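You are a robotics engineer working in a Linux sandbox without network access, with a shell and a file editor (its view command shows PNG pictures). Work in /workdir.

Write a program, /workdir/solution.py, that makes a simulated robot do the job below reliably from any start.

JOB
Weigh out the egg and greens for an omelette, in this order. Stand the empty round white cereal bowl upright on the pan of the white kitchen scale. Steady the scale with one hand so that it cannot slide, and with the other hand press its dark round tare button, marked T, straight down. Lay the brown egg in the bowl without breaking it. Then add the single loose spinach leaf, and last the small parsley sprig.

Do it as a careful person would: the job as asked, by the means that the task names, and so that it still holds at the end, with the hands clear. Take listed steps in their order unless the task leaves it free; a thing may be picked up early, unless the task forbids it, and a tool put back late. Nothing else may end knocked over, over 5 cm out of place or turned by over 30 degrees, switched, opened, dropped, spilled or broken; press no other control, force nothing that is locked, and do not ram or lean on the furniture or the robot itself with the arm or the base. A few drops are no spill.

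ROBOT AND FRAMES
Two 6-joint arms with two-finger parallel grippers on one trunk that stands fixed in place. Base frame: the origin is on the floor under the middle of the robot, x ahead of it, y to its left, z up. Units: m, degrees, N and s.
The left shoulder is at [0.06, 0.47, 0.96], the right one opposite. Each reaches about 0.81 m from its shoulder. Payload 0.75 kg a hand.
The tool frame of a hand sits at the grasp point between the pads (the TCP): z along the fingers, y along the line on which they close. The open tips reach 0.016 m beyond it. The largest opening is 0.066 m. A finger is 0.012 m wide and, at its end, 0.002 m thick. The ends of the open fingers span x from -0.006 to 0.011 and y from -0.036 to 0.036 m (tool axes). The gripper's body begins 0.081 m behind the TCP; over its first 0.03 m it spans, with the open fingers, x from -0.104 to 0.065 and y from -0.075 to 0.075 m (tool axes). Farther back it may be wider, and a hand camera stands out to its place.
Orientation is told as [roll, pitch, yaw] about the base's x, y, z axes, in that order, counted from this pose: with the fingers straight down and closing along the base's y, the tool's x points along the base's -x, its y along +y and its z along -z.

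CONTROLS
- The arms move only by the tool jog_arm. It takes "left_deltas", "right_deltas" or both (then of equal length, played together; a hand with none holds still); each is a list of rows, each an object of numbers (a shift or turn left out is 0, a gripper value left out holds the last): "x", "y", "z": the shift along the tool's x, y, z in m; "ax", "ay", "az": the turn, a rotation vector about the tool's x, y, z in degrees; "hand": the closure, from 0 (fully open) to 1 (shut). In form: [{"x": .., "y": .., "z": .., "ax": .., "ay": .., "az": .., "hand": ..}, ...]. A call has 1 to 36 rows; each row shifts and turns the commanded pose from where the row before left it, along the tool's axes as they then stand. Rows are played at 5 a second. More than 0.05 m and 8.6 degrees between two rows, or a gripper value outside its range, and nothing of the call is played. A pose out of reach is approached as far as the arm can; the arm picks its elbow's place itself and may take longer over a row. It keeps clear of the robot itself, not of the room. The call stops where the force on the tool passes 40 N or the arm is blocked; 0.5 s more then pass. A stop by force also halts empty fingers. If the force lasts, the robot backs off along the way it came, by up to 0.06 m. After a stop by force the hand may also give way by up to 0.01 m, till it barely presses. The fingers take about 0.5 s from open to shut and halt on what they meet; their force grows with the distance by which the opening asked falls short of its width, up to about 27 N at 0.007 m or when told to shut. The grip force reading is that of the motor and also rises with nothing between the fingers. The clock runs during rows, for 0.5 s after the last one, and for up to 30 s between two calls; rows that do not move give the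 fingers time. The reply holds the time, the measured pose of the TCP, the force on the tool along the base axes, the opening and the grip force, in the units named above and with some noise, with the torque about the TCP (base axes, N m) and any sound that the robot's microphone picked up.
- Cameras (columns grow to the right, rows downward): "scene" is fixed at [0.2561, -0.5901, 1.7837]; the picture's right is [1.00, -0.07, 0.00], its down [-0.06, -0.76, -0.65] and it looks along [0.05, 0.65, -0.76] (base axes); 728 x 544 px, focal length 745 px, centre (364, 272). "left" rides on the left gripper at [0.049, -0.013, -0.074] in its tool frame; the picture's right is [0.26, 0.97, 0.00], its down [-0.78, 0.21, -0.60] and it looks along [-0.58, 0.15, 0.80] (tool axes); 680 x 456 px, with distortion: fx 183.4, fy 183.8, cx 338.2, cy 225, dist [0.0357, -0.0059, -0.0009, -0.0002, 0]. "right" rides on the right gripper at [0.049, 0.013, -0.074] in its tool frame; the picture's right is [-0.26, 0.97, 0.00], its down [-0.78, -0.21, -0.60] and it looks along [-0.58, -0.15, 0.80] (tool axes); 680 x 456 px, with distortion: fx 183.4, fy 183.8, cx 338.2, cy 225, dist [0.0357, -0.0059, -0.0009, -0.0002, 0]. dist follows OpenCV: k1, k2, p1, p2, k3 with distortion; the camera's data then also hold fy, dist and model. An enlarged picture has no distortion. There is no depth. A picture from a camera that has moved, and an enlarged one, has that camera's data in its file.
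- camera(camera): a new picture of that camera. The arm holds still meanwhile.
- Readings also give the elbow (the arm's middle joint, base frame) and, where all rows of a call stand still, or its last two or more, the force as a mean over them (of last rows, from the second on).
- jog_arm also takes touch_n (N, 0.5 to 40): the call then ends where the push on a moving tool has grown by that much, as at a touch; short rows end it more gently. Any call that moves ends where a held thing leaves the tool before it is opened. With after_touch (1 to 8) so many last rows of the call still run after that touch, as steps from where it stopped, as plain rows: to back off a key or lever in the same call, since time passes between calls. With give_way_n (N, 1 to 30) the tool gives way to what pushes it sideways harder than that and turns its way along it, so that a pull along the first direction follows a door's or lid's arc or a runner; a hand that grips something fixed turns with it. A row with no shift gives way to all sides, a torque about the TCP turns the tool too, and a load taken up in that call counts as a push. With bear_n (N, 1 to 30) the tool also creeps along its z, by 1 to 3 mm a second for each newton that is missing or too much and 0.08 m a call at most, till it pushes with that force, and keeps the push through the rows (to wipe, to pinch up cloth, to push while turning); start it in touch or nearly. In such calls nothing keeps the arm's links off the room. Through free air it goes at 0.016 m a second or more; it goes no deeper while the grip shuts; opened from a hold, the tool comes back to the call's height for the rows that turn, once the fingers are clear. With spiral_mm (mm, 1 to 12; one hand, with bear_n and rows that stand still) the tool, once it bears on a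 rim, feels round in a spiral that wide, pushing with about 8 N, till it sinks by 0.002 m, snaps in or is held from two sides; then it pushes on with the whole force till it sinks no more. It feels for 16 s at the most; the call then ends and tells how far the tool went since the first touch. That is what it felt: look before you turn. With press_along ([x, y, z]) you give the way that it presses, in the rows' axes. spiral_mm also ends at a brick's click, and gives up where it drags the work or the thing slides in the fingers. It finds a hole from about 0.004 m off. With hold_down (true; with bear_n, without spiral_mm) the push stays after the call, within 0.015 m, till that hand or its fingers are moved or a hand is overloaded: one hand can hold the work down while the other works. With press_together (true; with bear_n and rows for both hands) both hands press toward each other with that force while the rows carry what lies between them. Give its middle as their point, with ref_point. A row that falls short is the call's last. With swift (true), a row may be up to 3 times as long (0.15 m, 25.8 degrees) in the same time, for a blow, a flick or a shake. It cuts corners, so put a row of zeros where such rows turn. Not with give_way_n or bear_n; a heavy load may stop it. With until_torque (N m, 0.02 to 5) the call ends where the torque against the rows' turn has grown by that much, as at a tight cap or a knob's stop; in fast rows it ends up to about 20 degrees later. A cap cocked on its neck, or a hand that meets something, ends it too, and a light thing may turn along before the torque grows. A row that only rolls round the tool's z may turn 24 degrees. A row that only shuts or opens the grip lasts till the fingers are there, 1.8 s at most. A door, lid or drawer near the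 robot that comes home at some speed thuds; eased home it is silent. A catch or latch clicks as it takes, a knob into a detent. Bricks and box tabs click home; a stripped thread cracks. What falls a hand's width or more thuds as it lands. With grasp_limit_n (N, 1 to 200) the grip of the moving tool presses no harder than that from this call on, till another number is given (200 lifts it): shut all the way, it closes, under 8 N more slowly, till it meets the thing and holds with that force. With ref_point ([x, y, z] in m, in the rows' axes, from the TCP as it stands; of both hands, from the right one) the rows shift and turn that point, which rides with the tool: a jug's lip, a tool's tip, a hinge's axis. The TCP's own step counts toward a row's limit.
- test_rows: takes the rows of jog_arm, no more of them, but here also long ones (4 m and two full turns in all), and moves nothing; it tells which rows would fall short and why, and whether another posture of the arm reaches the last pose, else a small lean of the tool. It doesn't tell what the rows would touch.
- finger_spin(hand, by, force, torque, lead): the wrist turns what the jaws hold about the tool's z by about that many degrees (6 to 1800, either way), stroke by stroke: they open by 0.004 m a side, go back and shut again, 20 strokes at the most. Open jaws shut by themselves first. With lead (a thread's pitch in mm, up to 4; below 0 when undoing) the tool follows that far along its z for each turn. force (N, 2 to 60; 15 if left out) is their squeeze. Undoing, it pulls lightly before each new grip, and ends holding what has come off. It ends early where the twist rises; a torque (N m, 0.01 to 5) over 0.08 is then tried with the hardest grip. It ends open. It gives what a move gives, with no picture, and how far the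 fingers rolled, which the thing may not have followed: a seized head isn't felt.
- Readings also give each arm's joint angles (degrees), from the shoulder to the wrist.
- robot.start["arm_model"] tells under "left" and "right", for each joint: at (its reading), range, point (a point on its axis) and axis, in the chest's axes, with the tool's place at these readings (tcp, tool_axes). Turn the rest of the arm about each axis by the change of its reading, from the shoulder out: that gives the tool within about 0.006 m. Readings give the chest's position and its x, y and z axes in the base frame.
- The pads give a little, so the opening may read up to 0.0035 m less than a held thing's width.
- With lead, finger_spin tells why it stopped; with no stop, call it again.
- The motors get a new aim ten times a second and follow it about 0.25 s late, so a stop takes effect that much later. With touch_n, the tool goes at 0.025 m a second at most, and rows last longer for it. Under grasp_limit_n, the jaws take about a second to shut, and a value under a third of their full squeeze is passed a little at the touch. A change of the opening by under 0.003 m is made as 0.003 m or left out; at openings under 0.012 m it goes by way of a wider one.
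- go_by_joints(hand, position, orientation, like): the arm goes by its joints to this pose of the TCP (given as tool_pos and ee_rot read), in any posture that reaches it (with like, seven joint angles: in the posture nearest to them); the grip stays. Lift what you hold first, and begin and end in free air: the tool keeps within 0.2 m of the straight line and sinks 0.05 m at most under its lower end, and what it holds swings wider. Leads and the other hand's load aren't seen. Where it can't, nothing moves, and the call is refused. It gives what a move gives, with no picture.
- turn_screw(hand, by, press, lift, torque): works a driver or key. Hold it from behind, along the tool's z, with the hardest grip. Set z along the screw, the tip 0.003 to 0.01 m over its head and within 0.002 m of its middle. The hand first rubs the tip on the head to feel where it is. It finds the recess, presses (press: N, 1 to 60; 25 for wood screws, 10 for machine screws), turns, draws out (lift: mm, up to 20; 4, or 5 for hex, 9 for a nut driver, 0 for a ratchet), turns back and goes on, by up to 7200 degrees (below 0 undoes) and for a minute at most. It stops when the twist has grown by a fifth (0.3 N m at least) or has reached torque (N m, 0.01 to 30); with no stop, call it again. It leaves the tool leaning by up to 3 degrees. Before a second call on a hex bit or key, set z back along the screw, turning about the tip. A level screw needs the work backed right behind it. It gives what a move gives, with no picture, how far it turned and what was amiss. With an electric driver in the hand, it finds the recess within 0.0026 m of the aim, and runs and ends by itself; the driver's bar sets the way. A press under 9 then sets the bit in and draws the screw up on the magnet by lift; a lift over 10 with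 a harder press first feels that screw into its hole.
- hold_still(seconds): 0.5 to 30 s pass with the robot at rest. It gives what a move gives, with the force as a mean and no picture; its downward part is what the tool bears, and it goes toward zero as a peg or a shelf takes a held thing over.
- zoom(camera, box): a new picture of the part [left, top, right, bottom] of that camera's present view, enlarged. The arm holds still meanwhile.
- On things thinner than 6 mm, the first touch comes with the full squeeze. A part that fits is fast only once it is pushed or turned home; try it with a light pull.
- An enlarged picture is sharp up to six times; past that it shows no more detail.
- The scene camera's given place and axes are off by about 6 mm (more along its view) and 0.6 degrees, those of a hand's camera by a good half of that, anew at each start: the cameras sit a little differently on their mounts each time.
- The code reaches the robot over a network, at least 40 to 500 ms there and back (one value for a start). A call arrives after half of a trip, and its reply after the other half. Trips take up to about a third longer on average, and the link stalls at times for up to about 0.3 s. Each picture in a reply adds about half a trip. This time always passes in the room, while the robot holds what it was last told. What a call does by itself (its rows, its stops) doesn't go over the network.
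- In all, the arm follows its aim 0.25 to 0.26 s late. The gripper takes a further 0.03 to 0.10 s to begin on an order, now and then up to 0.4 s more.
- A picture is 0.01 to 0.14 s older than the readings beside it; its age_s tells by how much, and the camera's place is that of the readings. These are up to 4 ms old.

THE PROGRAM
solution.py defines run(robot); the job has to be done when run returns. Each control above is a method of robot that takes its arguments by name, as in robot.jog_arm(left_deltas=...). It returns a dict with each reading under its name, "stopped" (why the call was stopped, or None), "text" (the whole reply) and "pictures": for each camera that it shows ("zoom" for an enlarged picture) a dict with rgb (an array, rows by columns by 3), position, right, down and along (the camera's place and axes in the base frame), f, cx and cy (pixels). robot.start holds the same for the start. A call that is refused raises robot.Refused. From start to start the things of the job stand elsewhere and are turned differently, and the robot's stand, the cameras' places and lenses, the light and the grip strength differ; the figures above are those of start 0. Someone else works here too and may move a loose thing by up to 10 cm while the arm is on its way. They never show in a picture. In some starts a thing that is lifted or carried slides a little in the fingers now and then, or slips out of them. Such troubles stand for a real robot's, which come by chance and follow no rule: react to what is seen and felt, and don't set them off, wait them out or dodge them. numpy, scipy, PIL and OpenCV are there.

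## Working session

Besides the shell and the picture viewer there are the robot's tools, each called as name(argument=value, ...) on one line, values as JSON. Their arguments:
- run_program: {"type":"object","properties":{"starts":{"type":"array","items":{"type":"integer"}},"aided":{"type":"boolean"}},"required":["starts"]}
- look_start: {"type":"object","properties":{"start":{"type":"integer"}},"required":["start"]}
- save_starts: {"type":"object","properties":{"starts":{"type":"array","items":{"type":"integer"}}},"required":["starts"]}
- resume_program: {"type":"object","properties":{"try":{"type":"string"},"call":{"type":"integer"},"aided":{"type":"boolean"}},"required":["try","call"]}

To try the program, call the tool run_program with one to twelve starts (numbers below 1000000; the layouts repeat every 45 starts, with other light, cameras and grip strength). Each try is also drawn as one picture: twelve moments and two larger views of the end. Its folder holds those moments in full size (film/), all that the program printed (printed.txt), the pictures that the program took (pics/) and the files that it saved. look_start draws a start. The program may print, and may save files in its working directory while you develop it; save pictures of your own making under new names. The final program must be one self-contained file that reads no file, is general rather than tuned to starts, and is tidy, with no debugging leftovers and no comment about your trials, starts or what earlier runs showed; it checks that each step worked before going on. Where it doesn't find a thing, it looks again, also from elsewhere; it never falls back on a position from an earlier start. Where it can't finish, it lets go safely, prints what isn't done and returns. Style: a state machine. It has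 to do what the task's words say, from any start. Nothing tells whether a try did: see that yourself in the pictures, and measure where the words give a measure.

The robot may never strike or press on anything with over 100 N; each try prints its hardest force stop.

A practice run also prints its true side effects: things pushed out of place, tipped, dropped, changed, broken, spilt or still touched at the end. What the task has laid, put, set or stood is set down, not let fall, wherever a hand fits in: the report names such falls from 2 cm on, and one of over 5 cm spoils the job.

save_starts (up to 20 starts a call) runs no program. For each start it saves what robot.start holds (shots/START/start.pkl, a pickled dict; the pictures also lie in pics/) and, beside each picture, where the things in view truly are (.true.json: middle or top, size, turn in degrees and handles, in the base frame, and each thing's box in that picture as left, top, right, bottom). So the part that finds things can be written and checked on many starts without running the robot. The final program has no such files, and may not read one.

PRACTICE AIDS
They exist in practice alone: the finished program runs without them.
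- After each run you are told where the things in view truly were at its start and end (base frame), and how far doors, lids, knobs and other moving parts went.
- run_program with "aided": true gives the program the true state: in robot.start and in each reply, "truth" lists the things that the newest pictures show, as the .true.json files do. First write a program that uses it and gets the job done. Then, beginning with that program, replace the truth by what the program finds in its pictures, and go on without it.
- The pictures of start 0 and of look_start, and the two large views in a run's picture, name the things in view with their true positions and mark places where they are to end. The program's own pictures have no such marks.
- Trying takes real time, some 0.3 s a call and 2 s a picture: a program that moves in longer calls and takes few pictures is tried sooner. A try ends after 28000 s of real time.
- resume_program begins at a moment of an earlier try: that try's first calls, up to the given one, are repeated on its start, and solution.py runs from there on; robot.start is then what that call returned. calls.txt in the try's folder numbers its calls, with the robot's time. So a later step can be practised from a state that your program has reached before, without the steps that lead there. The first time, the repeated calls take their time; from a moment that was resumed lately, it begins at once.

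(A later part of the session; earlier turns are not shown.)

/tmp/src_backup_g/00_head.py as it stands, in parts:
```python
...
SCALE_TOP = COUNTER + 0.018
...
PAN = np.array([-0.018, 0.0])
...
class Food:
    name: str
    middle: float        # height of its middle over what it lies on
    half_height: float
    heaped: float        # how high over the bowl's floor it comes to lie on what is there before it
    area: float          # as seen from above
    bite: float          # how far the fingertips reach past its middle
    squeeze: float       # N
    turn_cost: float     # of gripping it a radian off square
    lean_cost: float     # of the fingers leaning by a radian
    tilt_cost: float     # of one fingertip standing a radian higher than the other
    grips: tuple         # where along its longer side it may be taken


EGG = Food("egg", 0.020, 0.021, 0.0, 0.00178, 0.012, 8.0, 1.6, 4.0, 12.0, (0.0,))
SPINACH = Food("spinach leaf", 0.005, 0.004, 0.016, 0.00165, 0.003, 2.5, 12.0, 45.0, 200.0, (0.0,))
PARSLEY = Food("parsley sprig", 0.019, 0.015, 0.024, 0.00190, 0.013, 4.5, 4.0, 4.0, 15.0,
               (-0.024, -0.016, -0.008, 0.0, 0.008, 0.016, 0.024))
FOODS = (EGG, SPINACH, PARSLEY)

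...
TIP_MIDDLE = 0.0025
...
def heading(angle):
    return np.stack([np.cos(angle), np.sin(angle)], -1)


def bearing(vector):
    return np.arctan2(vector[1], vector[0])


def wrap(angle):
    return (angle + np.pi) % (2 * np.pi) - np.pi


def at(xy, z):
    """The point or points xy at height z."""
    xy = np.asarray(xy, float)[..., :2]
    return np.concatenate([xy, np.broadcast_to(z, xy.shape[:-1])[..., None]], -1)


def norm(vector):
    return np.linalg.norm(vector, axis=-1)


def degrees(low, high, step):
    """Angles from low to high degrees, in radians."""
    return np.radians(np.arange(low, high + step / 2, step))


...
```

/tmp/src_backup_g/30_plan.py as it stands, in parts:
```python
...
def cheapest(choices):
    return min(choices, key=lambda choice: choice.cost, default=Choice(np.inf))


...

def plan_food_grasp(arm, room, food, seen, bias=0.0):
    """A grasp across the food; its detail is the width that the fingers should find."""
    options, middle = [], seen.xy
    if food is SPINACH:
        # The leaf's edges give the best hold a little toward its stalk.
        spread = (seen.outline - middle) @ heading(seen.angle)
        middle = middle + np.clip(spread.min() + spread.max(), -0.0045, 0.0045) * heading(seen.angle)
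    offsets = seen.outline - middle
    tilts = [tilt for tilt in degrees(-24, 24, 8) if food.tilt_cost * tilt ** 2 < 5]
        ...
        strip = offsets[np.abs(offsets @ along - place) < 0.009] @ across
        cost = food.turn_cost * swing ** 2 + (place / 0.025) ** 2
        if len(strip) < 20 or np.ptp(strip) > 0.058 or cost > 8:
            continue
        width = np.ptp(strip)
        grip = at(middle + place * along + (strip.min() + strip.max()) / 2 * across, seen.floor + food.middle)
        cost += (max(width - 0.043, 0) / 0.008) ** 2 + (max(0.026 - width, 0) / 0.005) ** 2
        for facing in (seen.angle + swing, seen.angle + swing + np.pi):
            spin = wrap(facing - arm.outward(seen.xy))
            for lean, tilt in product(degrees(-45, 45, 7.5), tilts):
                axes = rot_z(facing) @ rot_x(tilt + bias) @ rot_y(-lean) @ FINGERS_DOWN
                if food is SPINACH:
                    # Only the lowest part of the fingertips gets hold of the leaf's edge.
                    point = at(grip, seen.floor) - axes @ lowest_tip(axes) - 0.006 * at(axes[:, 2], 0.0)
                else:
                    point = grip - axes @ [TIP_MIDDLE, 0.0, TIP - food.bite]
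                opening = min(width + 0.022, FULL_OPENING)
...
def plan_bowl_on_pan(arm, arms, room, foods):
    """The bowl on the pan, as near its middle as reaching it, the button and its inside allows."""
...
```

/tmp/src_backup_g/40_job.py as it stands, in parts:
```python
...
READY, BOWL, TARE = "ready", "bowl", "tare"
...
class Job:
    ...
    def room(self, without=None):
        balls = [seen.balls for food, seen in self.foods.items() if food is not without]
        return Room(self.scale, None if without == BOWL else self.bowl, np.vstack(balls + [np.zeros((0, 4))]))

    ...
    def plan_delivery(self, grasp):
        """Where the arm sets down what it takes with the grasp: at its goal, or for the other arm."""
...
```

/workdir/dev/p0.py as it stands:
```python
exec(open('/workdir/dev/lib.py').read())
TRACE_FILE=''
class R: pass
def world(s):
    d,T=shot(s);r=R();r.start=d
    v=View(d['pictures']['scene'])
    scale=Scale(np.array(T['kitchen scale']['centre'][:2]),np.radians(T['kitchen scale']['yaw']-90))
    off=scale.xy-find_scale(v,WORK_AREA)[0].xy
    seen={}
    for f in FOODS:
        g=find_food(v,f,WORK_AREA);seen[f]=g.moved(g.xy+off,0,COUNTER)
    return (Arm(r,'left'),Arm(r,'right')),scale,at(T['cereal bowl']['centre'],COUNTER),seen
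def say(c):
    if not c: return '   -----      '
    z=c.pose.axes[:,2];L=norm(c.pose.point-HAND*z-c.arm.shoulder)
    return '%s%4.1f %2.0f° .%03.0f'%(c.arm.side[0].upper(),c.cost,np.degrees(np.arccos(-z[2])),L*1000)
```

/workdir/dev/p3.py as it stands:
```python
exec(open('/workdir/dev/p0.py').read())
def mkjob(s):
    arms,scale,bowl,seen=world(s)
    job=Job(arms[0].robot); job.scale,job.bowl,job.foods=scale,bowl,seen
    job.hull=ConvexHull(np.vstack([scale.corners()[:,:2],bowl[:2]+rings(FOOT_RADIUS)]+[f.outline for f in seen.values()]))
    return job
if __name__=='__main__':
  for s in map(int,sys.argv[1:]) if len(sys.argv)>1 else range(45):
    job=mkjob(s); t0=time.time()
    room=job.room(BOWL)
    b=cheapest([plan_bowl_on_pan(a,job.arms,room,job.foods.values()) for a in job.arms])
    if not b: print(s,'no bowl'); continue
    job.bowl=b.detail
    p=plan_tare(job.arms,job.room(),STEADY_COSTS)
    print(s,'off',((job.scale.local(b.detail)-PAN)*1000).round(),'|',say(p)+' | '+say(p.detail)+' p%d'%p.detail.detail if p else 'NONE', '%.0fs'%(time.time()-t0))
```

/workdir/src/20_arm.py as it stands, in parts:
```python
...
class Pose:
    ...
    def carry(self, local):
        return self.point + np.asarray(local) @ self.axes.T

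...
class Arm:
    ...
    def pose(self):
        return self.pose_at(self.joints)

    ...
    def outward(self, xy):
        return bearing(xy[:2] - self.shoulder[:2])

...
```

```bash
cd /workdir && rm -rf /tmp/src_backup_h && cp -r src /tmp/src_backup_h && python3 - <<'E'
import re
p='src/00_head.py'; t=open(p).read()
t=t.replace('''    turn_cost: float     # of gripping it a radian off square
''','''    skew: float          # how far from square across it the fingers hold it best
    turn_cost: float     # of gripping it a radian off that
''')
t=t.replace('''    grips: tuple         # where along its longer side it may be taken
''','''    grips: tuple         # how far from the best place along it it may be taken
''')
t=t.replace('''EGG = Food("egg", 0.020, 0.021, 0.0, 0.00178, 0.012, 8.0, 1.6, 4.0, 12.0, (0.0,))
SPINACH = Food("spinach leaf", 0.005, 0.004, 0.016, 0.00165, 0.003, 2.5, 12.0, 45.0, 200.0, (0.0,))
PARSLEY = Food("parsley sprig", 0.019, 0.015, 0.024, 0.00190, 0.013, 4.5, 4.0, 4.0, 15.0,
               (-0.024, -0.016, -0.008, 0.0, 0.008, 0.016, 0.024))
''','''EGG = Food("egg", 0.020, 0.021, 0.0, 0.00178, 0.012, 8.0, 0.0, 1.6, 4.0, 12.0, (0.0,))
SPINACH = Food("spinach leaf", 0.005, 0.004, 0.016, 0.00165, 0.003, 2.5, 0.18, 25.0, 45.0, 200.0, (0.0,))
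PARSLEY = Food("parsley sprig", 0.019, 0.015, 0.024, 0.00190, 0.013, 4.5, -0.17, 6.0, 4.0, 15.0, (-0.009, 0.0, 0.009))
''')
open(p,'w').write(t)
p='src/30_plan.py'; t=open(p).read()
old=t[t.index('def plan_food_grasp'):t.index('            spin = wrap(facing - arm.outward(seen.xy))')]
new='''def best_hold(food, seen):
    """The place on the food at which the fingers hold it best."""
    if food is SPINACH:
        # A little toward the stalk.
        spread = (seen.outline - seen.xy) @ heading(seen.angle)
        return seen.xy + np.clip(spread.min() + spread.max(), -0.0045, 0.0045) * heading(seen.angle)
    # The parsley's first ball lies in its thickest tuft.
    return seen.balls[0, :2] if food is PARSLEY else seen.xy


def plan_food_grasp(arm, room, food, seen, bias=0.0):
    """A grasp across the food; its detail is the width that the fingers should find."""
    options, middle = [], best_hold(food, seen)
    offsets = seen.outline - middle
    tilts = [tilt for tilt in degrees(-24, 24, 8) if food.tilt_cost * tilt ** 2 < 5]
    for swing, place in product(degrees(-90, 80, 10), food.grips):
        angle = seen.angle + food.skew + swing
        along, across = heading(angle), heading(angle + np.pi / 2)
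        strip = offsets[np.abs(offsets @ along - place) < 0.009] @ across
        cost = food.turn_cost * swing ** 2 + (place / 0.005) ** 2
        if len(strip) < 20 or np.ptp(strip) > 0.058 or cost > 9:
            continue
        width = np.ptp(strip)
        grip = at(middle + place * along + (strip.min() + strip.max()) / 2 * across, seen.floor + food.middle)
        cost += (max(width - 0.043, 0) / 0.008) ** 2 + (max(0.026 - width, 0) / 0.005) ** 2
        for facing in (angle, angle + np.pi):
'''
t=t.replace(old,new)
open(p,'w').write(t)
E
python3 build.py; grep -l "plan_food_grasp" dev/*.py; sed -n 1,60p dev/pg.py
```

```text
built 2049 lines
dev/p1.py
import sys,glob,re,os
name=sys.argv[1]
for pat in sys.argv[2:]:
  for d in sorted(glob.glob('/workdir/runs/%s*'%pat)):
    if not os.path.exists(d+'/log.txt'): continue
    L=open(d+'/log.txt').read().splitlines()
    for i,l in enumerate(L):
        if l.startswith('===== PICK '+name):
            j=i+1; g=None; at=None; ops=[]; out='ok'; food=None; placed=False
            while j<len(L):
                m=L[j]
                if m.startswith('=====') and not m.startswith('===== PLACE'): break
                if m.startswith('===== PLACE'): placed=True
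                if m.startswith('grasp'): g=m
                if m.startswith('food '+name) and not placed: food=m
                if m.startswith('at grasp'): at=j
                if m.startswith('landed'): break
                if at and m.startswith('  jog'):
                    ops.append(float(re.search(r' o ([0-9.]+)',m).group(1))*1000)
                if m.startswith('SETBACK'): out=('PLACE ' if placed else 'PICK ')+m[-30:]
                j+=1
            if g and at:
                gm=re.search(r'(\w+) cost (\S+) lean (\d+) L (\S+).*open (\S+) (\S+)',g)
                fm=re.findall(r'float64\(([0-9.]+)\)',food or '')
                print(os.path.basename(d).ljust(12),gm.group(1)[0],'lean',gm.group(3).rjust(2),'L',gm.group(4),'w %.0f'%(1000*float(gm.group(6))),fm,[round(o,1) for o in ops[1:3]+ops[-1:]],out)
```

```bash
cd /workdir && cat dev/lib.py dev/common.py | head -80; echo ------; cat dev/p1.py; echo -----; cat dev/p16.py; ls shots | wc -l
```

```text
import glob,pickle,json,sys,time
for _f in sorted(glob.glob('/workdir/src/*.py')): exec(compile(open(_f).read(),_f,'exec'))
np.set_printoptions(suppress=True,linewidth=200,precision=2)
def shot(s):
    d=pickle.load(open(f'/workdir/shots/{s}/start.pkl','rb'));T={}
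    for c in('left','right','scene'):
        for t in json.load(open(f'/workdir/shots/{s}/pics/000_{c}.true.json'))['things']: T[t['name']]=t
    return d,T
def truth_of(reply):
    return {t["name"]: t for t in reply.get("truth", [])}
def state(tag, arm, goal=None):
    r = arm.reply
    e = "" if goal is None else "miss %s %.1fdeg" % (np.round((arm.pose.point - goal.point) * 1000, 1), np.degrees(arm.pose.gap(goal)[1]))
    trace(tag, arm.side, "t", r["time"], np.round(arm.pose.point, 4), e, "F", r[arm.side + "_wrist_force"], "o", arm.opening, r[arm.side + "_grasp_force"], r["stopped"])
def viewpoint(arm, target, distance, lean=0.0):
    toward = arm.outward(target)
    for lean in np.radians(np.arange(lean, 60, 3.0)):
        axes = tool_axes(toward, lean)
        ray = np.array([-np.sin(np.radians(7)), 0, np.cos(np.radians(7))])
        pose = Pose(target - axes @ (np.array([0.049, 0, -0.074]) + distance * ray), axes)
        if arm.reaches(pose, np.radians(15)):
            return pose
def calibrate(arm, scale, bowl=None):
    trace("mount", arm.measure_mount(), arm.mount * 1000)
    middle = at(scale.xy, SCALE_TOP)
    for distance, lean in ((0.36, 24), (0.27, 0)):
        goal = viewpoint(arm, middle, distance, lean)
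        arm.swing(goal); state("view", arm, goal)
        if not arm.mount.any(): trace("mount", arm.measure_mount(), arm.mount * 1000)
        arm.calibrate(arm.look(scale.corners(0.06 if not arm.sightings else 0.02)), scale, bowl)
def park(arm):
    goal = Pose(arm.shoulder + [0.26, 0, 0.19], tool_axes(0.0))
    arm.swing(goal); state("park", arm, goal)
def snap(robot, name, point, w=0.13):
    v = View(robot.start["pictures"]["scene"])
    box = v.box(np.array(point) + w * np.array([[1, 1, 0], [-1, -1, 0], [1, -1, 0], [-1, 1, 0], [0, 0, 0.8]]))
    r = robot.zoom(camera="scene", box=box)
    cv2.imwrite(name + ".jpg", r["pictures"]["zoom"]["rgb"][..., ::-1])
    return truth_of(r)
def keep(name, view):
    cv2.imwrite(name + ".jpg", view.rgb[..., ::-1]); _pickle.dump(vars(view), open(name + ".pkl", "wb")); return view
def where(tag, robot, arm, name):
    T = truth_of(robot.camera(camera=arm.side))
    t = T.get(name)
    if t: trace(tag, name, t["centre"], "yaw", t["yaw"], "tilt", t["tilt"], "in hand", np.round(arm.pose.local(t["centre"]) * 1000, 1))
    else: trace(tag, name, "not in view")
------
exec(open('/workdir/dev/p0.py').read())
print(shot(0)[0]['arm_model']['left']['range'])
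for s in range(45):
    t0=time.time();arms,scale,bowl,seen=world(s);t1=time.time()
    balls=np.vstack([g.balls for g in seen.values()]);pan=at(scale.place(PAN),SCALE_TOP)
    room=Room(scale,None,balls)
    o=[say(plan_rim(a,room,pan[None],np.zeros(1),RIM_LEAN+RIM_SAG)) for a in arms[:1]]
    room=Room(scale,pan,balls);t2=time.time()
    t=plan_tare(arms,room);o+=['tare',say(t),say(t.detail) if t else say(t)];t3=time.time()
    egg=np.array([[0.0025+x,0,0.004,0.021] for x in(-0.006,0.006)])
    o+=['egg']+[say(plan_release(a,Room(scale,pan,np.zeros((0,4))),EGG,egg,0.052)) for a in arms];t4=time.time()
    for f in FOODS:
        rm=Room(scale,pan,np.vstack([g.balls for k,g in seen.items() if k is not f]))
        o+=['|',say(cheapest([plan_food_grasp(a,rm,f,seen[f]) for a in arms]))]
    print('%2d'%s,*o,'%.1f %.1f %.1f'%(t3-t2,t4-t3,time.time()-t4),flush=True)
-----
exec(open('/workdir/dev/p3.py').read().split("if __name__")[0])
job=mkjob(31); TRACE_FILE=None
for xy in ([0.594,-0.120],[0.604,-0.130]):
    job.scale=Scale(np.array(xy),0.051)
    t0=time.time(); p=plan_shove(job.arms,job.room(),job.foods.values(),job.scale); print(p.cost,time.time()-t0)
100
```

```bash
cd /workdir && cat dev/p0.py; echo ----; cat dev/p3.py | head -60; nproc
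```

```text
exec(open('/workdir/dev/lib.py').read())
TRACE_FILE=''
class R: pass
def world(s):
    d,T=shot(s);r=R();r.start=d
    v=View(d['pictures']['scene'])
    scale=Scale(np.array(T['kitchen scale']['centre'][:2]),np.radians(T['kitchen scale']['yaw']-90))
    off=scale.xy-find_scale(v,WORK_AREA)[0].xy
    seen={}
    for f in FOODS:
        g=find_food(v,f,WORK_AREA);seen[f]=g.moved(g.xy+off,0,COUNTER)
    return (Arm(r,'left'),Arm(r,'right')),scale,at(T['cereal bowl']['centre'],COUNTER),seen
def say(c):
    if not c: return '   -----      '
    z=c.pose.axes[:,2];L=norm(c.pose.point-HAND*z-c.arm.shoulder)
    return '%s%4.1f %2.0f° .%03.0f'%(c.arm.side[0].upper(),c.cost,np.degrees(np.arccos(-z[2])),L*1000)
----
exec(open('/workdir/dev/p0.py').read())
def mkjob(s):
    arms,scale,bowl,seen=world(s)
    job=Job(arms[0].robot); job.scale,job.bowl,job.foods=scale,bowl,seen
    job.hull=ConvexHull(np.vstack([scale.corners()[:,:2],bowl[:2]+rings(FOOT_RADIUS)]+[f.outline for f in seen.values()]))
    return job
if __name__=='__main__':
  for s in map(int,sys.argv[1:]) if len(sys.argv)>1 else range(45):
    job=mkjob(s); t0=time.time()
    room=job.room(BOWL)
    b=cheapest([plan_bowl_on_pan(a,job.arms,room,job.foods.values()) for a in job.arms])
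    if not b: print(s,'no bowl'); continue
    job.bowl=b.detail
    p=plan_tare(job.arms,job.room(),STEADY_COSTS)
    print(s,'off',((job.scale.local(b.detail)-PAN)*1000).round(),'|',say(p)+' | '+say(p.detail)+' p%d'%p.detail.detail if p else 'NONE', '%.0fs'%(time.time()-t0))
2
```

```bash
cd /workdir && cat > dev/p22.py <<'E'
exec(open('/workdir/dev/p3.py').read().split("if __name__")[0])
for s in map(int,sys.argv[1:]) if len(sys.argv)>1 else range(45):
    job=mkjob(s); t0=time.time()
    b=cheapest([plan_bowl_on_pan(a,job.arms,job.room(BOWL),job.foods.values()) for a in job.arms])
    job.bowl=b.detail if b else at(job.scale.place(PAN),SCALE_TOP)
    out=[]
    del job.foods[EGG]
    for f in (SPINACH,PARSLEY):
        job.step=f; seen=job.foods[f]
        gs=[g for g in map(job.plan_grasp,job.arms) if g]
        gs=[(g,job.plan_delivery(g)) for g in gs]
        if not gs: out.append('NONE'); continue
        g,d=min(gs,key=lambda p:p[0].cost+p[1].cost)
        sw=np.degrees(wrap(2*(bearing(g.pose.axes[:2,1])-np.pi/2-seen.angle))/2)
        out.append('%s sw%4.0f off%3.0f -> %s %s'%(say(g),sw,1000*norm(g.pose.carry([TIP_MIDDLE,0,0.003])[:2]-best_hold(f,seen)),say(d),'RELAY' if isinstance(d.detail,Sighting) else '     '))
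        del job.foods[f]
    print('%2d'%s,' | '.join(out),flush=True)
E
(python3 dev/p22.py $(seq 0 22) > /tmp/a.txt &  python3 dev/p22.py $(seq 23 44) > /tmp/b.txt; wait); cat /tmp/a.txt /tmp/b.txt
```

```text
 0 R 0.0  0° .488 sw  10 off  1 -> R 9.6  0° .553 RELAY | L 0.2  0° .328 sw -10 off  0 -> L 0.7 12° .544      
 1 R 0.0  0° .367 sw  10 off  1 -> R 4.3 24° .573       | L 0.0  0° .462 sw -10 off  1 -> L 5.3 30° .574      
 2 R 0.0  0° .329 sw  10 off  2 -> R 3.3 24° .557       | R 0.9 11° .571 sw -20 off  5 -> R 2.2 24° .562      
 3 R 0.0  0° .418 sw  10 off  0 -> R 4.2 24° .574       | L 0.1  0° .537 sw -10 off  1 -> L 1.9 24° .569      
 4 R 0.0  0° .406 sw  10 off  1 -> R 3.3 24° .563       | L 0.1  0° .371 sw -10 off  1 -> L 3.1 30° .565      
 5 R 0.1  0° .381 sw  10 off  0 -> R 2.8 18° .546       | R 2.9 34° .574 sw   0 off  1 -> R 5.0 18° .564      
 6 R 0.0  0° .446 sw  10 off  1 -> R 8.9  0° .532 RELAY | L 2.2  0° .290 sw  20 off  5 -> L 2.6  0° .566      
 7 R 0.1  0° .417 sw  10 off  1 -> R 3.1 18° .567       | L 0.1  0° .435 sw -10 off  2 -> L 4.4 24° .540      
 8 R 0.0  0° .336 sw  10 off  1 -> R 3.0 18° .553       | R 0.2  0° .538 sw -10 off  1 -> R 1.6 18° .559      
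 9 R 0.2  0° .513 sw  10 off  1 -> R 4.0 18° .569       | R 1.3 17° .559 sw   0 off  6 -> R 4.5 24° .559      
10 R 0.0  0° .466 sw  10 off  1 -> R 3.3 18° .557       | R 2.2 38° .562 sw -20 off  3 -> R 0.8 18° .555      
11 R 0.0  0° .427 sw  10 off  1 -> R 4.1 18° .568       | L 0.0  0° .417 sw -10 off  2 -> L 6.2 30° .585      
12 R 0.0  0° .466 sw  10 off  0 -> R11.4  0° .574 RELAY | L 0.0  0° .491 sw -10 off  1 -> L 3.4 30° .568      
13 R 2.9  8° .506 sw  20 off  2 -> R 2.9 18° .552       | L 0.3  0° .369 sw -10 off  1 -> L11.9  0° .530 RELAY
14 R 0.0  0° .518 sw  10 off  0 -> R 4.2 24° .576       | L 0.0  0° .414 sw -10 off  1 -> L 3.4 30° .569      
15 R 0.0  0° .430 sw  10 off  1 -> R 3.6 18° .577       | R 3.4 40° .572 sw -20 off  0 -> R 3.0 24° .573      
16 R 0.1  0° .405 sw  10 off  0 -> R 9.4  0° .554 RELAY | L 0.0  0° .460 sw -10 off  1 -> L 0.9 24° .559      
17 R 0.2  0° .537 sw  10 off  0 -> R 3.4 24° .578       | L 0.0  0° .398 sw -10 off  1 -> L 1.1 12° .558      
18 R 0.0  0° .403 sw  10 off  1 -> R 9.9  0° .533 RELAY | L 1.6  0° .500 sw  10 off  1 -> L 4.0 24° .561      
19 R 0.1  0° .392 sw  10 off  1 -> R 3.1  6° .546       | R 0.5  0° .496 sw   0 off  5 -> R 1.3  6° .553      
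20 R 0.1  0° .312 sw  10 off  1 -> R 2.9 12° .507       | R 1.7  8° .549 sw   0 off  0 -> R 2.8  6° .524      
21 R 0.2  0° .421 sw  10 off  0 -> R 4.3 24° .571       | L 0.3  0° .447 sw -20 off  1 -> L 2.9 30° .567      
22 R 0.0  0° .460 sw  10 off  0 -> R 2.7 24° .566       | R 0.0  0° .536 sw -10 off  2 -> R 3.0 24° .565      
23 R 0.0  0° .386 sw  10 off  0 -> R 2.2  6° .557       | R 2.5 38° .571 sw -20 off  7 -> R 3.3  6° .541      
24 R 0.0  0° .398 sw  10 off  0 -> R 8.0 30° .588       | L 0.4  0° .340 sw -10 off  1 -> L 1.3 18° .557      
25 R 0.2  0° .421 sw  10 off  1 -> R 3.4 18° .567       | L 0.3  0° .438 sw -10 off  2 -> L 8.5  0° .558 RELAY
26 R 0.0  0° .399 sw  10 off  1 -> R 3.8 24° .571       | R 0.9 17° .562 sw -10 off  4 -> R 5.4 30° .555      
27 R 0.0  0° .489 sw  10 off  1 -> R10.0  0° .560 RELAY | L 0.2  0° .407 sw -10 off  2 -> L 2.2 24° .575      
28 R 0.3  0° .432 sw  10 off  1 -> R 3.0 18° .554       | R 2.0 23° .550 sw   0 off  5 -> R 2.2 18° .562      
29 R 0.0  0° .460 sw  10 off  2 -> R 3.4 18° .565       | L 0.0  0° .364 sw -10 off  0 -> L 8.5 42° .575      
30 R 0.1  0° .334 sw  10 off  1 -> R 2.9 18° .545       | R 0.5  8° .566 sw   0 off  2 -> R 0.6 18° .556      
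31 R 0.1  0° .489 sw  10 off  1 -> R 3.6 24° .564       | R 0.3 15° .549 sw -10 off  2 -> R 3.8 18° .578      
32 R 0.1  0° .336 sw  10 off  0 -> R 2.6  6° .543       | R 0.6  0° .492 sw   0 off  5 -> R 2.6  6° .544      
33 R 0.0  0° .407 sw  10 off  1 -> R10.5  0° .554 RELAY | L 0.1  0° .444 sw -10 off  3 -> L 5.1 30° .558      
34 R 0.0  0° .440 sw  10 off  0 -> R 9.1  0° .553 RELAY | L 0.0  0° .407 sw -10 off  0 -> L 2.5 24° .564      
35 R 0.0  0° .455 sw  10 off  0 -> R 2.8 18° .503       | L 0.1  0° .428 sw -10 off  2 -> L 1.3 12° .561      
36 R 0.0  0° .455 sw  10 off  1 -> R 3.5 24° .577       | R 0.3  0° .559 sw -10 off  0 -> R 2.8 24° .579      
37 R 0.1  0° .409 sw  10 off  3 -> R 3.9 24° .550       | L 0.0  0° .355 sw -10 off  2 -> L 8.0 36° .577      
38 R 0.2  0° .377 sw  10 off  0 -> R 2.8 24° .451       | R 5.8 28° .580 sw -40 off  3 -> R 0.1  0° .531      
39 R 0.0  0° .498 sw  10 off  0 -> R 4.7 24° .588       | L 0.0  0° .412 sw -10 off  1 -> L 8.3 42° .577      
40 R 0.0  0° .405 sw  10 off  1 -> R 3.1 24° .538       | R 0.7 17° .566 sw -10 off  3 -> R 1.2 18° .563      
41 R 0.0  0° .397 sw  10 off  1 -> R 3.6 24° .577       | L 0.1  0° .477 sw -10 off  0 -> L 5.0 24° .567      
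42 R 0.2  0° .419 sw  10 off  1 -> R 9.6  0° .540 RELAY | L 1.0  0° .356 sw -20 off  3 -> L 1.9 24° .567      
43 R 0.0  0° .373 sw  10 off  0 -> R 3.1 24° .557       | R 7.7 24° .582 sw -40 off  1 -> R 4.2 18° .574      
44 R 0.1  0° .458 sw  10 off  0 -> R 3.3 24° .575       | L 0.1  0° .379 sw -10 off  1 -> L 3.5 24° .585      
```

run_program(starts=[193,238,130,13,6,38,43,23,10,15,37,39], aided=true)

```text
start 193: the program ran to its end; ended at 306 s after 208 calls; force stops 0; side effects: none; picture: runs/054_start193/film.png
truly, at the start (base frame, m): cereal bowl middle [0.45, 0.202, 0.934], turned -7.0 degrees; kitchen scale pan top [0.471, -0.048, 0.918], turned 180.0 degrees; kitchen scale middle [0.471, -0.03, 0.909], turned 180.0 degrees; kitchen scale tare button middle [0.416, 0.056, 0.919], slid to -0.0 (shut 0.0, open 0.002); egg middle [0.299, -0.203, 0.919], turned -22.0 degrees; spinach leaf middle [0.318, -0.077, 0.904], turned -102.0 degrees; parsley sprig middle [0.296, 0.261, 0.921], turned 171.0 degrees; top right island drawer middle [0.477, 0.07, 0.779], slid to 0.0 (shut 0.0, open 0.475)
truly, at the end (base frame, m): cereal bowl middle [0.473, -0.05, 0.952], turned -21.0 degrees; kitchen scale pan top [0.471, -0.048, 0.918], turned -180.0 degrees; kitchen scale middle [0.471, -0.03, 0.909], turned -180.0 degrees; kitchen scale tare button middle [0.416, 0.056, 0.919], slid to -0.0 (shut 0.0, open 0.002); egg middle [0.485, -0.038, 0.945], turned -49.0 degrees; spinach leaf middle [0.454, -0.043, 0.944], turned -99.0 degrees; parsley sprig middle [0.487, -0.078, 0.965], turned -132.0 degrees; square dinner plate middle [0.659, 0.503, 0.914], turned -83.0 degrees
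truly, parts that move: kitchen scale tare button slides from 0 (shut) to 2 (open) mm: -0 at the start, -0 to 2 on the way, -0 at the end; top right island drawer slides from 0 (shut) to 475 (open) mm: 0 at the start, 0 to 0 on the way, 0 at the end; dial turns from 0 (shut) to 355 (open) degrees: 0 at the start, 0 to 0 on the way, 0 at the end
While adding the spinach leaf: the right arm was stopped in row 5 (right hand): the held thing left the tool.
All done.

start 238: the program ran to its end; ended at 299 s after 188 calls; force stops 0; side effects: none; picture: runs/054_start238/film.png
truly, at the start (base frame, m): cereal bowl middle [0.45, 0.202, 0.934], turned -7.0 degrees; kitchen scale pan top [0.471, -0.048, 0.918], turned 180.0 degrees; kitchen scale middle [0.471, -0.03, 0.909], turned 180.0 degrees; kitchen scale tare button middle [0.416, 0.056, 0.919], slid to -0.0 (shut 0.0, open 0.002); egg middle [0.299, -0.203, 0.919], turned -22.0 degrees; spinach leaf middle [0.318, -0.077, 0.904], turned -102.0 degrees; parsley sprig middle [0.296, 0.261, 0.921], turned 171.0 degrees; top right island drawer middle [0.477, 0.07, 0.779], slid to 0.0 (shut 0.0, open 0.475)
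truly, at the end (base frame, m): cereal bowl middle [0.467, -0.058, 0.952], turned -23.0 degrees; kitchen scale pan top [0.471, -0.048, 0.918], turned -180.0 degrees; kitchen scale middle [0.471, -0.03, 0.909], turned -180.0 degrees; kitchen scale tare button middle [0.416, 0.056, 0.919], slid to -0.0 (shut 0.0, open 0.002); egg middle [0.475, -0.048, 0.945], turned -50.0 degrees; spinach leaf middle [0.469, -0.078, 0.951], turned -121.0 degrees; parsley sprig middle [0.443, -0.044, 0.971], turned -156.0 degrees; square dinner plate middle [0.659, 0.503, 0.914], turned -83.0 degrees
truly, parts that move: kitchen scale tare button slides from 0 (shut) to 2 (open) mm: -0 at the start, -0 to 2 on the way, -0 at the end; top right island drawer slides from 0 (shut) to 475 (open) mm: 0 at the start, 0 to 0 on the way, 0 at the end; dial turns from 0 (shut) to 355 (open) degrees: 0 at the start, 0 to 0 on the way, 0 at the end; second right island drawer slides from 0 (shut) to 475 (open) mm: 0 at the start, 0 to 0 on the way, 0 at the end; third right island drawer slides from 0 (shut) to 475 (open) mm: 0 at the start, 0 to 0 on the way, 0 at the end
All done.

start 130: the program ran to its end; ended at 252 s after 172 calls; force stops 0; side effects: none; picture: runs/054_start130/film.png
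truly, at the start (base frame, m): cereal bowl middle [0.43, 0.2, 0.934], turned -90.0 degrees; kitchen scale pan top [0.457, -0.043, 0.918], turned 177.0 degrees; kitchen scale middle [0.458, -0.025, 0.909], turned 177.0 degrees; kitchen scale tare button middle [0.407, 0.064, 0.919], slid to -0.0 (shut 0.0, open 0.002); egg middle [0.439, -0.176, 0.919], turned -174.0 degrees; spinach leaf middle [0.312, -0.194, 0.904], turned -143.0 degrees; parsley sprig middle [0.269, 0.106, 0.921], turned 66.0 degrees; top right island drawer middle [0.477, 0.02, 0.779], slid to 0.0 (shut 0.0, open 0.475)
truly, at the end (base frame, m): cereal bowl middle [0.465, -0.05, 0.952], turned -104.0 degrees; kitchen scale pan top [0.457, -0.043, 0.918], turned 177.0 degrees; kitchen scale middle [0.458, -0.025, 0.909], turned 177.0 degrees; kitchen scale tare button middle [0.407, 0.064, 0.919], slid to -0.0 (shut 0.0, open 0.002); egg middle [0.477, -0.04, 0.945], turned 131.0 degrees; spinach leaf middle [0.471, -0.074, 0.936], turned -174.0 degrees; parsley sprig middle [0.446, -0.037, 0.975], turned 2.0 degrees; china garlic spoon middle [0.585, 0.645, 0.916], turned -59.0 degrees; square dinner plate middle [0.659, 0.452, 0.914], turned -83.0 degrees; china salt spoon middle [0.636, 0.669, 0.916], turned -57.0 degrees
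truly, parts that move: kitchen scale tare button slides from 0 (shut) to 2 (open) mm: -0 at the start, -0 to 2 on the way, -0 at the end; top right island drawer slides from 0 (shut) to 475 (open) mm: 0 at the start, 0 to 0 on the way, 0 at the end; dial turns from 0 (shut) to 355 (open) degrees: 0 at the start, 0 to 0 on the way, 0 at the end
All done.

start 13: the program ran to its end; ended at 279 s after 178 calls; force stops 0; side effects: none; picture: runs/054_start13/film.png
truly, at the start (base frame, m): cereal bowl middle [0.45, 0.202, 0.934], turned -7.0 degrees; kitchen scale pan top [0.471, -0.048, 0.918], turned 180.0 degrees; kitchen scale middle [0.471, -0.03, 0.909], turned 180.0 degrees; kitchen scale tare button middle [0.416, 0.056, 0.919], slid to -0.0 (shut 0.0, open 0.002); egg middle [0.299, -0.203, 0.919], turned -22.0 degrees; spinach leaf middle [0.318, -0.077, 0.904], turned -102.0 degrees; parsley sprig middle [0.296, 0.261, 0.921], turned 171.0 degrees; top right island drawer middle [0.477, 0.07, 0.779], slid to 0.0 (shut 0.0, open 0.475)
truly, at the end (base frame, m): cereal bowl middle [0.476, -0.055, 0.952], turned -22.0 degrees; kitchen scale pan top [0.471, -0.048, 0.918], turned -180.0 degrees; kitchen scale middle [0.471, -0.03, 0.909], turned -180.0 degrees; kitchen scale tare button middle [0.416, 0.056, 0.919], slid to -0.0 (shut 0.0, open 0.002); egg middle [0.49, -0.045, 0.945], turned -45.0 degrees; spinach leaf middle [0.463, -0.063, 0.95], turned -140.0 degrees; parsley sprig middle [0.492, -0.083, 0.967], turned -134.0 degrees; square dinner plate middle [0.659, 0.503, 0.914], turned -83.0 degrees
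truly, parts that move: kitchen scale tare button slides from 0 (shut) to 2 (open) mm: -0 at the start, -0 to 2 on the way, -0 at the end; top right island drawer slides from 0 (shut) to 475 (open) mm: 0 at the start, 0 to 0 on the way, 0 at the end; dial turns from 0 (shut) to 355 (open) degrees: 0 at the start, 0 to 0 on the way, 0 at the end; second right island drawer slides from 0 (shut) to 475 (open) mm: 0 at the start, 0 to 0 on the way, 0 at the end; third right island drawer slides from 0 (shut) to 475 (open) mm: 0 at the start, 0 to 0 on the way, 0 at the end
All done.

start 6: the program ran to its end; ended at 312 s after 196 calls; force stops 0; side effects: none; picture: runs/054_start6/film.png
truly, at the start (base frame, m): cereal bowl middle [0.417, 0.344, 0.934], turned 1.0 degrees; kitchen scale pan top [0.451, 0.1, 0.918], turned 93.0 degrees; kitchen scale middle [0.469, 0.101, 0.909], turned 93.0 degrees; kitchen scale tare button middle [0.552, 0.16, 0.919], slid to -0.0 (shut 0.0, open 0.002); egg middle [0.422, -0.044, 0.919], turned 178.0 degrees; spinach leaf middle [0.269, -0.109, 0.904], turned 16.0 degrees; parsley sprig middle [0.271, 0.308, 0.921], turned -72.0 degrees
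truly, at the end (base frame, m): cereal bowl middle [0.459, 0.098, 0.952], turned -24.0 degrees; kitchen scale pan top [0.451, 0.1, 0.918], turned 93.0 degrees; kitchen scale middle [0.469, 0.101, 0.909], turned 93.0 degrees; kitchen scale tare button middle [0.552, 0.16, 0.919], slid to -0.0 (shut 0.0, open 0.002); egg middle [0.455, 0.092, 0.945], turned -163.0 degrees; spinach leaf middle [0.477, 0.111, 0.945], turned 124.0 degrees; parsley sprig middle [0.446, 0.111, 0.982], turned -143.0 degrees; square dinner plate middle [0.659, 0.553, 0.914], turned -83.0 degrees
truly, parts that move: kitchen scale tare button slides from 0 (shut) to 2 (open) mm: -0 at the start, -0 to 2 on the way, -0 at the end; top right island drawer slides from 0 (shut) to 475 (open) mm: 0 at the start, 0 to 0 on the way, 0 at the end; dial turns from 0 (shut) to 355 (open) degrees: 0 at the start, 0 to 0 on the way, 0 at the end; second right island drawer slides from 0 (shut) to 475 (open) mm: 0 at the start, 0 to 0 on the way, 0 at the end
All done.

start 38: the program ran to its end; ended at 262 s after 165 calls; force stops 0; side effects: none; picture: runs/054_start38/film.png
truly, at the start (base frame, m): cereal bowl middle [0.474, 0.174, 0.934], turned 176.0 degrees; kitchen scale pan top [0.383, -0.102, 0.918], turned 180.0 degrees; kitchen scale middle [0.383, -0.084, 0.909], turned 180.0 degrees; kitchen scale tare button middle [0.328, 0.002, 0.919], slid to -0.0 (shut 0.0, open 0.002); egg middle [0.496, -0.306, 0.919], turned 132.0 degrees; spinach leaf middle [0.368, -0.314, 0.904], turned -82.0 degrees; parsley sprig middle [0.337, 0.107, 0.921], turned -74.0 degrees
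truly, at the end (base frame, m): cereal bowl middle [0.387, -0.104, 0.952], turned 149.0 degrees; kitchen scale pan top [0.383, -0.102, 0.918], turned 180.0 degrees; kitchen scale middle [0.383, -0.084, 0.909], turned 180.0 degrees; kitchen scale tare button middle [0.328, 0.002, 0.919], slid to -0.0 (shut 0.0, open 0.002); egg middle [0.399, -0.087, 0.946], turned 135.0 degrees; spinach leaf middle [0.401, -0.123, 0.947], turned 159.0 degrees; parsley sprig middle [0.368, -0.109, 0.966], turned 109.0 degrees; china garlic spoon middle [0.635, 0.595, 0.916], turned -59.0 degrees
truly, parts that move: kitchen scale tare button slides from 0 (shut) to 2 (open) mm: -0 at the start, -0 to 2 on the way, -0 at the end; top right island drawer slides from 0 (shut) to 475 (open) mm: 0 at the start, 0 to 0 on the way, 0 at the end; second right island drawer slides from 0 (shut) to 475 (open) mm: 0 at the start, 0 to 0 on the way, 0 at the end
All done.

start 43: the program ran to its end; ended at 357 s after 224 calls; force stops 0; side effects: none; picture: runs/054_start43/film.png
truly, at the start (base frame, m): cereal bowl middle [0.456, 0.245, 0.934], turned 178.0 degrees; kitchen scale pan top [0.518, -0.06, 0.918], turned -90.0 degrees; kitchen scale middle [0.5, -0.06, 0.909], turned -90.0 degrees; kitchen scale tare button middle [0.414, -0.115, 0.919], slid to -0.0 (shut 0.0, open 0.002); egg middle [0.56, -0.31, 0.919], turned 73.0 degrees; spinach leaf middle [0.323, -0.266, 0.904], turned -25.0 degrees; parsley sprig middle [0.396, 0.084, 0.921], turned 90.0 degrees
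truly, at the end (base frame, m): cereal bowl middle [0.522, -0.065, 0.952], turned 152.0 degrees; kitchen scale pan top [0.518, -0.06, 0.918], turned -90.0 degrees; kitchen scale middle [0.5, -0.06, 0.909], turned -90.0 degrees; kitchen scale tare button middle [0.414, -0.115, 0.919], slid to -0.0 (shut 0.0, open 0.002); egg middle [0.533, -0.054, 0.945], turned 124.0 degrees; spinach leaf middle [0.522, -0.087, 0.944], turned 6.0 degrees; parsley sprig middle [0.538, -0.057, 0.986], turned 173.0 degrees; china garlic spoon middle [0.635, 0.595, 0.916], turned -59.0 degrees
truly, parts that move: kitchen scale tare button slides from 0 (shut) to 2 (open) mm: -0 at the start, -0 to 2 on the way, -0 at the end; top right island drawer slides from 0 (shut) to 475 (open) mm: 0 at the start, 0 to 0 on the way, 0 at the end; second right island drawer slides from 0 (shut) to 475 (open) mm: 0 at the start, 0 to 0 on the way, 0 at the end; dial turns from 0 (shut) to 355 (open) degrees: 0 at the start, 0 to 0 on the way, 0 at the end
All done.

start 23: the program ran to its end; ended at 324 s after 165 calls; force stops 0; side effects: none; picture: runs/054_start23/film.png
truly, at the start (base frame, m): cereal bowl middle [0.42, 0.209, 0.934], turned 3.0 degrees; kitchen scale pan top [0.434, -0.089, 0.918], turned 75.0 degrees; kitchen scale middle [0.451, -0.094, 0.909], turned 75.0 degrees; kitchen scale tare button middle [0.548, -0.063, 0.919], slid to -0.0 (shut 0.0, open 0.002); egg middle [0.414, -0.285, 0.919], turned 113.0 degrees; spinach leaf middle [0.259, -0.18, 0.904], turned -2.0 degrees; parsley sprig middle [0.278, 0.183, 0.921], turned 84.0 degrees; top right island drawer middle [0.477, 0.02, 0.779], slid to 0.0 (shut 0.0, open 0.475)
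truly, at the end (base frame, m): cereal bowl middle [0.421, -0.092, 0.952], turned -23.0 degrees; kitchen scale pan top [0.434, -0.09, 0.918], turned 75.0 degrees; kitchen scale middle [0.451, -0.094, 0.909], turned 75.0 degrees; kitchen scale tare button middle [0.548, -0.063, 0.919], slid to -0.0 (shut 0.0, open 0.002); egg middle [0.429, -0.079, 0.945], turned 134.0 degrees; spinach leaf middle [0.412, -0.114, 0.936], turned -19.0 degrees; parsley sprig middle [0.407, -0.097, 0.962], turned 51.0 degrees; square dinner plate middle [0.659, 0.452, 0.914], turned -83.0 degrees; china salt spoon middle [0.636, 0.669, 0.916], turned -57.0 degrees
truly, parts that move: kitchen scale tare button slides from 0 (shut) to 2 (open) mm: -0 at the start, -0 to 2 on the way, -0 at the end; top right island drawer slides from 0 (shut) to 475 (open) mm: 0 at the start, 0 to 0 on the way, 0 at the end; dial turns from 0 (shut) to 355 (open) degrees: 0 at the start, 0 to 0 on the way, 0 at the end; second right island drawer slides from 0 (shut) to 475 (open) mm: 0 at the start, 0 to 0 on the way, 0 at the end
All done.

start 10: the program ran to its end; ended at 273 s after 166 calls; force stops 0; side effects: none; picture: runs/054_start10/film.png
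truly, at the start (base frame, m): cereal bowl middle [0.43, 0.15, 0.934], turned -90.0 degrees; kitchen scale pan top [0.468, -0.06, 0.918], turned -90.0 degrees; kitchen scale middle [0.45, -0.06, 0.909], turned -90.0 degrees; kitchen scale tare button middle [0.364, -0.115, 0.919], slid to -0.0 (shut 0.0, open 0.002); egg middle [0.284, -0.315, 0.919], turned -34.0 degrees; spinach leaf middle [0.276, -0.09, 0.904], turned -111.0 degrees; parsley sprig middle [0.283, 0.164, 0.921], turned 136.0 degrees; top right island drawer middle [0.477, -0.03, 0.779], slid to 0.0 (shut 0.0, open 0.475)
truly, at the end (base frame, m): cereal bowl middle [0.464, -0.064, 0.952], turned -101.0 degrees; kitchen scale pan top [0.468, -0.06, 0.918], turned -90.0 degrees; kitchen scale middle [0.45, -0.06, 0.909], turned -90.0 degrees; kitchen scale tare button middle [0.364, -0.115, 0.919], slid to -0.0 (shut 0.0, open 0.002); egg middle [0.472, -0.052, 0.945], turned -48.0 degrees; spinach leaf middle [0.47, -0.081, 0.947], turned 163.0 degrees; parsley sprig middle [0.453, -0.071, 0.97], turned 56.0 degrees; square dinner plate middle [0.659, 0.403, 0.914], turned -83.0 degrees
truly, parts that move: kitchen scale tare button slides from 0 (shut) to 2 (open) mm: -0 at the start, -0 to 2 on the way, -0 at the end; top right island drawer slides from 0 (shut) to 475 (open) mm: 0 at the start, 0 to 0 on the way, 0 at the end; second right island drawer slides from 0 (shut) to 475 (open) mm: 0 at the start, 0 to 0 on the way, 0 at the end; dial turns from 0 (shut) to 355 (open) degrees: 0 at the start, 0 to 0 on the way, 0 at the end
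All done.

start 15: the program ran to its end; ended at 320 s after 204 calls; force stops 0; side effects: none; picture: runs/054_start15/film.png
truly, at the start (base frame, m): cereal bowl middle [0.481, 0.144, 0.934], turned -73.0 degrees; kitchen scale pan top [0.535, -0.078, 0.918], turned -103.0 degrees; kitchen scale middle [0.517, -0.074, 0.909], turned -103.0 degrees; kitchen scale tare button middle [0.421, -0.108, 0.919], slid to -0.0 (shut 0.0, open 0.002); egg middle [0.511, -0.246, 0.919], turned 112.0 degrees; spinach leaf middle [0.313, -0.157, 0.904], turned 14.0 degrees; parsley sprig middle [0.327, 0.107, 0.921], turned -117.0 degrees
truly, at the end (base frame, m): cereal bowl middle [0.535, -0.086, 0.952], turned -111.0 degrees; kitchen scale pan top [0.535, -0.078, 0.918], turned -103.0 degrees; kitchen scale middle [0.517, -0.074, 0.909], turned -103.0 degrees; kitchen scale tare button middle [0.421, -0.108, 0.919], slid to -0.0 (shut 0.0, open 0.002); egg middle [0.549, -0.073, 0.945], turned 122.0 degrees; spinach leaf middle [0.518, -0.094, 0.953], turned 33.0 degrees; parsley sprig middle [0.497, -0.111, 0.996], turned 165.0 degrees; china garlic spoon middle [0.635, 0.645, 0.916], turned -59.0 degrees
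truly, parts that move: kitchen scale tare button slides from 0 (shut) to 2 (open) mm: -0 at the start, -0 to 2 on the way, -0 at the end; top right island drawer slides from 0 (shut) to 475 (open) mm: 0 at the start, 0 to 0 on the way, 0 at the end; second right island drawer slides from 0 (shut) to 475 (open) mm: 0 at the start, 0 to 0 on the way, 0 at the end; dial turns from 0 (shut) to 355 (open) degrees: 0 at the start, 0 to 0 on the way, 0 at the end; third right island drawer slides from 0 (shut) to 475 (open) mm: 0 at the start, 0 to 0 on the way, 0 at the end
All done.

start 37: the program ran to its end; ended at 257 s after 167 calls; force stops 0; side effects: none; picture: runs/054_start37/film.png
truly, at the start (base frame, m): cereal bowl middle [0.419, 0.251, 0.934], turned 94.0 degrees; kitchen scale pan top [0.476, -0.044, 0.918], turned -90.0 degrees; kitchen scale middle [0.458, -0.044, 0.909], turned -90.0 degrees; kitchen scale tare button middle [0.372, -0.099, 0.919], slid to -0.0 (shut 0.0, open 0.002); egg middle [0.47, -0.216, 0.919], turned -116.0 degrees; spinach leaf middle [0.257, -0.156, 0.904], turned 132.0 degrees; parsley sprig middle [0.27, 0.266, 0.921], turned 72.0 degrees
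truly, at the end (base frame, m): cereal bowl middle [0.486, -0.048, 0.952], turned 76.0 degrees; kitchen scale pan top [0.476, -0.044, 0.918], turned -90.0 degrees; kitchen scale middle [0.458, -0.044, 0.909], turned -90.0 degrees; kitchen scale tare button middle [0.372, -0.099, 0.919], slid to -0.0 (shut 0.0, open 0.002); egg middle [0.495, -0.04, 0.945], turned -54.0 degrees; spinach leaf middle [0.465, -0.04, 0.945], turned 98.0 degrees; parsley sprig middle [0.476, -0.052, 0.965], turned 68.0 degrees; china garlic spoon middle [0.585, 0.645, 0.916], turned -59.0 degrees; square dinner plate middle [0.659, 0.453, 0.914], turned -83.0 degrees; china salt spoon middle [0.635, 0.669, 0.916], turned -57.0 degrees
truly, parts that move: kitchen scale tare button slides from 0 (shut) to 2 (open) mm: -0 at the start, -0 to 2 on the way, -0 at the end; top right island drawer slides from 0 (shut) to 475 (open) mm: 0 at the start, 0 to 0 on the way, 0 at the end; second right island drawer slides from 0 (shut) to 475 (open) mm: 0 at the start, 0 to 0 on the way, 0 at the end; dial turns from 0 (shut) to 355 (open) degrees: 0 at the start, 0 to 0 on the way, 0 at the end
All done.

start 39: the program ran to its end; ended at 372 s after 192 calls; force stops 1, the hardest at 40 N; side effects: none; picture: runs/054_start39/film.png
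truly, at the start (base frame, m): cereal bowl middle [0.48, 0.25, 0.934], turned -90.0 degrees; kitchen scale pan top [0.548, -0.032, 0.918], turned -91.0 degrees; kitchen scale middle [0.53, -0.031, 0.909], turned -91.0 degrees; kitchen scale tare button middle [0.443, -0.084, 0.919], slid to -0.0 (shut 0.0, open 0.002); egg middle [0.463, -0.16, 0.919], turned -74.0 degrees; spinach leaf middle [0.346, -0.103, 0.904], turned 42.0 degrees; parsley sprig middle [0.332, 0.259, 0.921], turned 83.0 degrees; top right island drawer middle [0.527, 0.07, 0.779], slid to 0.0 (shut 0.0, open 0.475)
truly, at the end (base frame, m): cereal bowl middle [0.539, -0.038, 0.952], turned -125.0 degrees; kitchen scale pan top [0.548, -0.032, 0.918], turned -91.0 degrees; kitchen scale middle [0.53, -0.031, 0.909], turned -91.0 degrees; kitchen scale tare button middle [0.443, -0.084, 0.919], slid to -0.0 (shut 0.0, open 0.002); egg middle [0.559, -0.026, 0.946], turned 70.0 degrees; spinach leaf middle [0.532, -0.047, 0.943], turned -2.0 degrees; parsley sprig middle [0.522, -0.048, 0.969], turned 98.0 degrees
truly, parts that move: kitchen scale tare button slides from 0 (shut) to 2 (open) mm: -0 at the start, -0 to 2 on the way, -0 at the end; top right island drawer slides from 0 (shut) to 475 (open) mm: 0 at the start, 0 to 0 on the way, 0 at the end; second right island drawer slides from 0 (shut) to 475 (open) mm: 0 at the start, 0 to 0 on the way, 0 at the end; dial turns from 0 (shut) to 355 (open) degrees: 0 at the start, 0 to 0 on the way, 0 at the end
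While adding the parsley sprig: the left arm was stopped in row 3 (left hand): the force on the tool passed its limit at 40 N (the readings are from after the stop).
All done.
```

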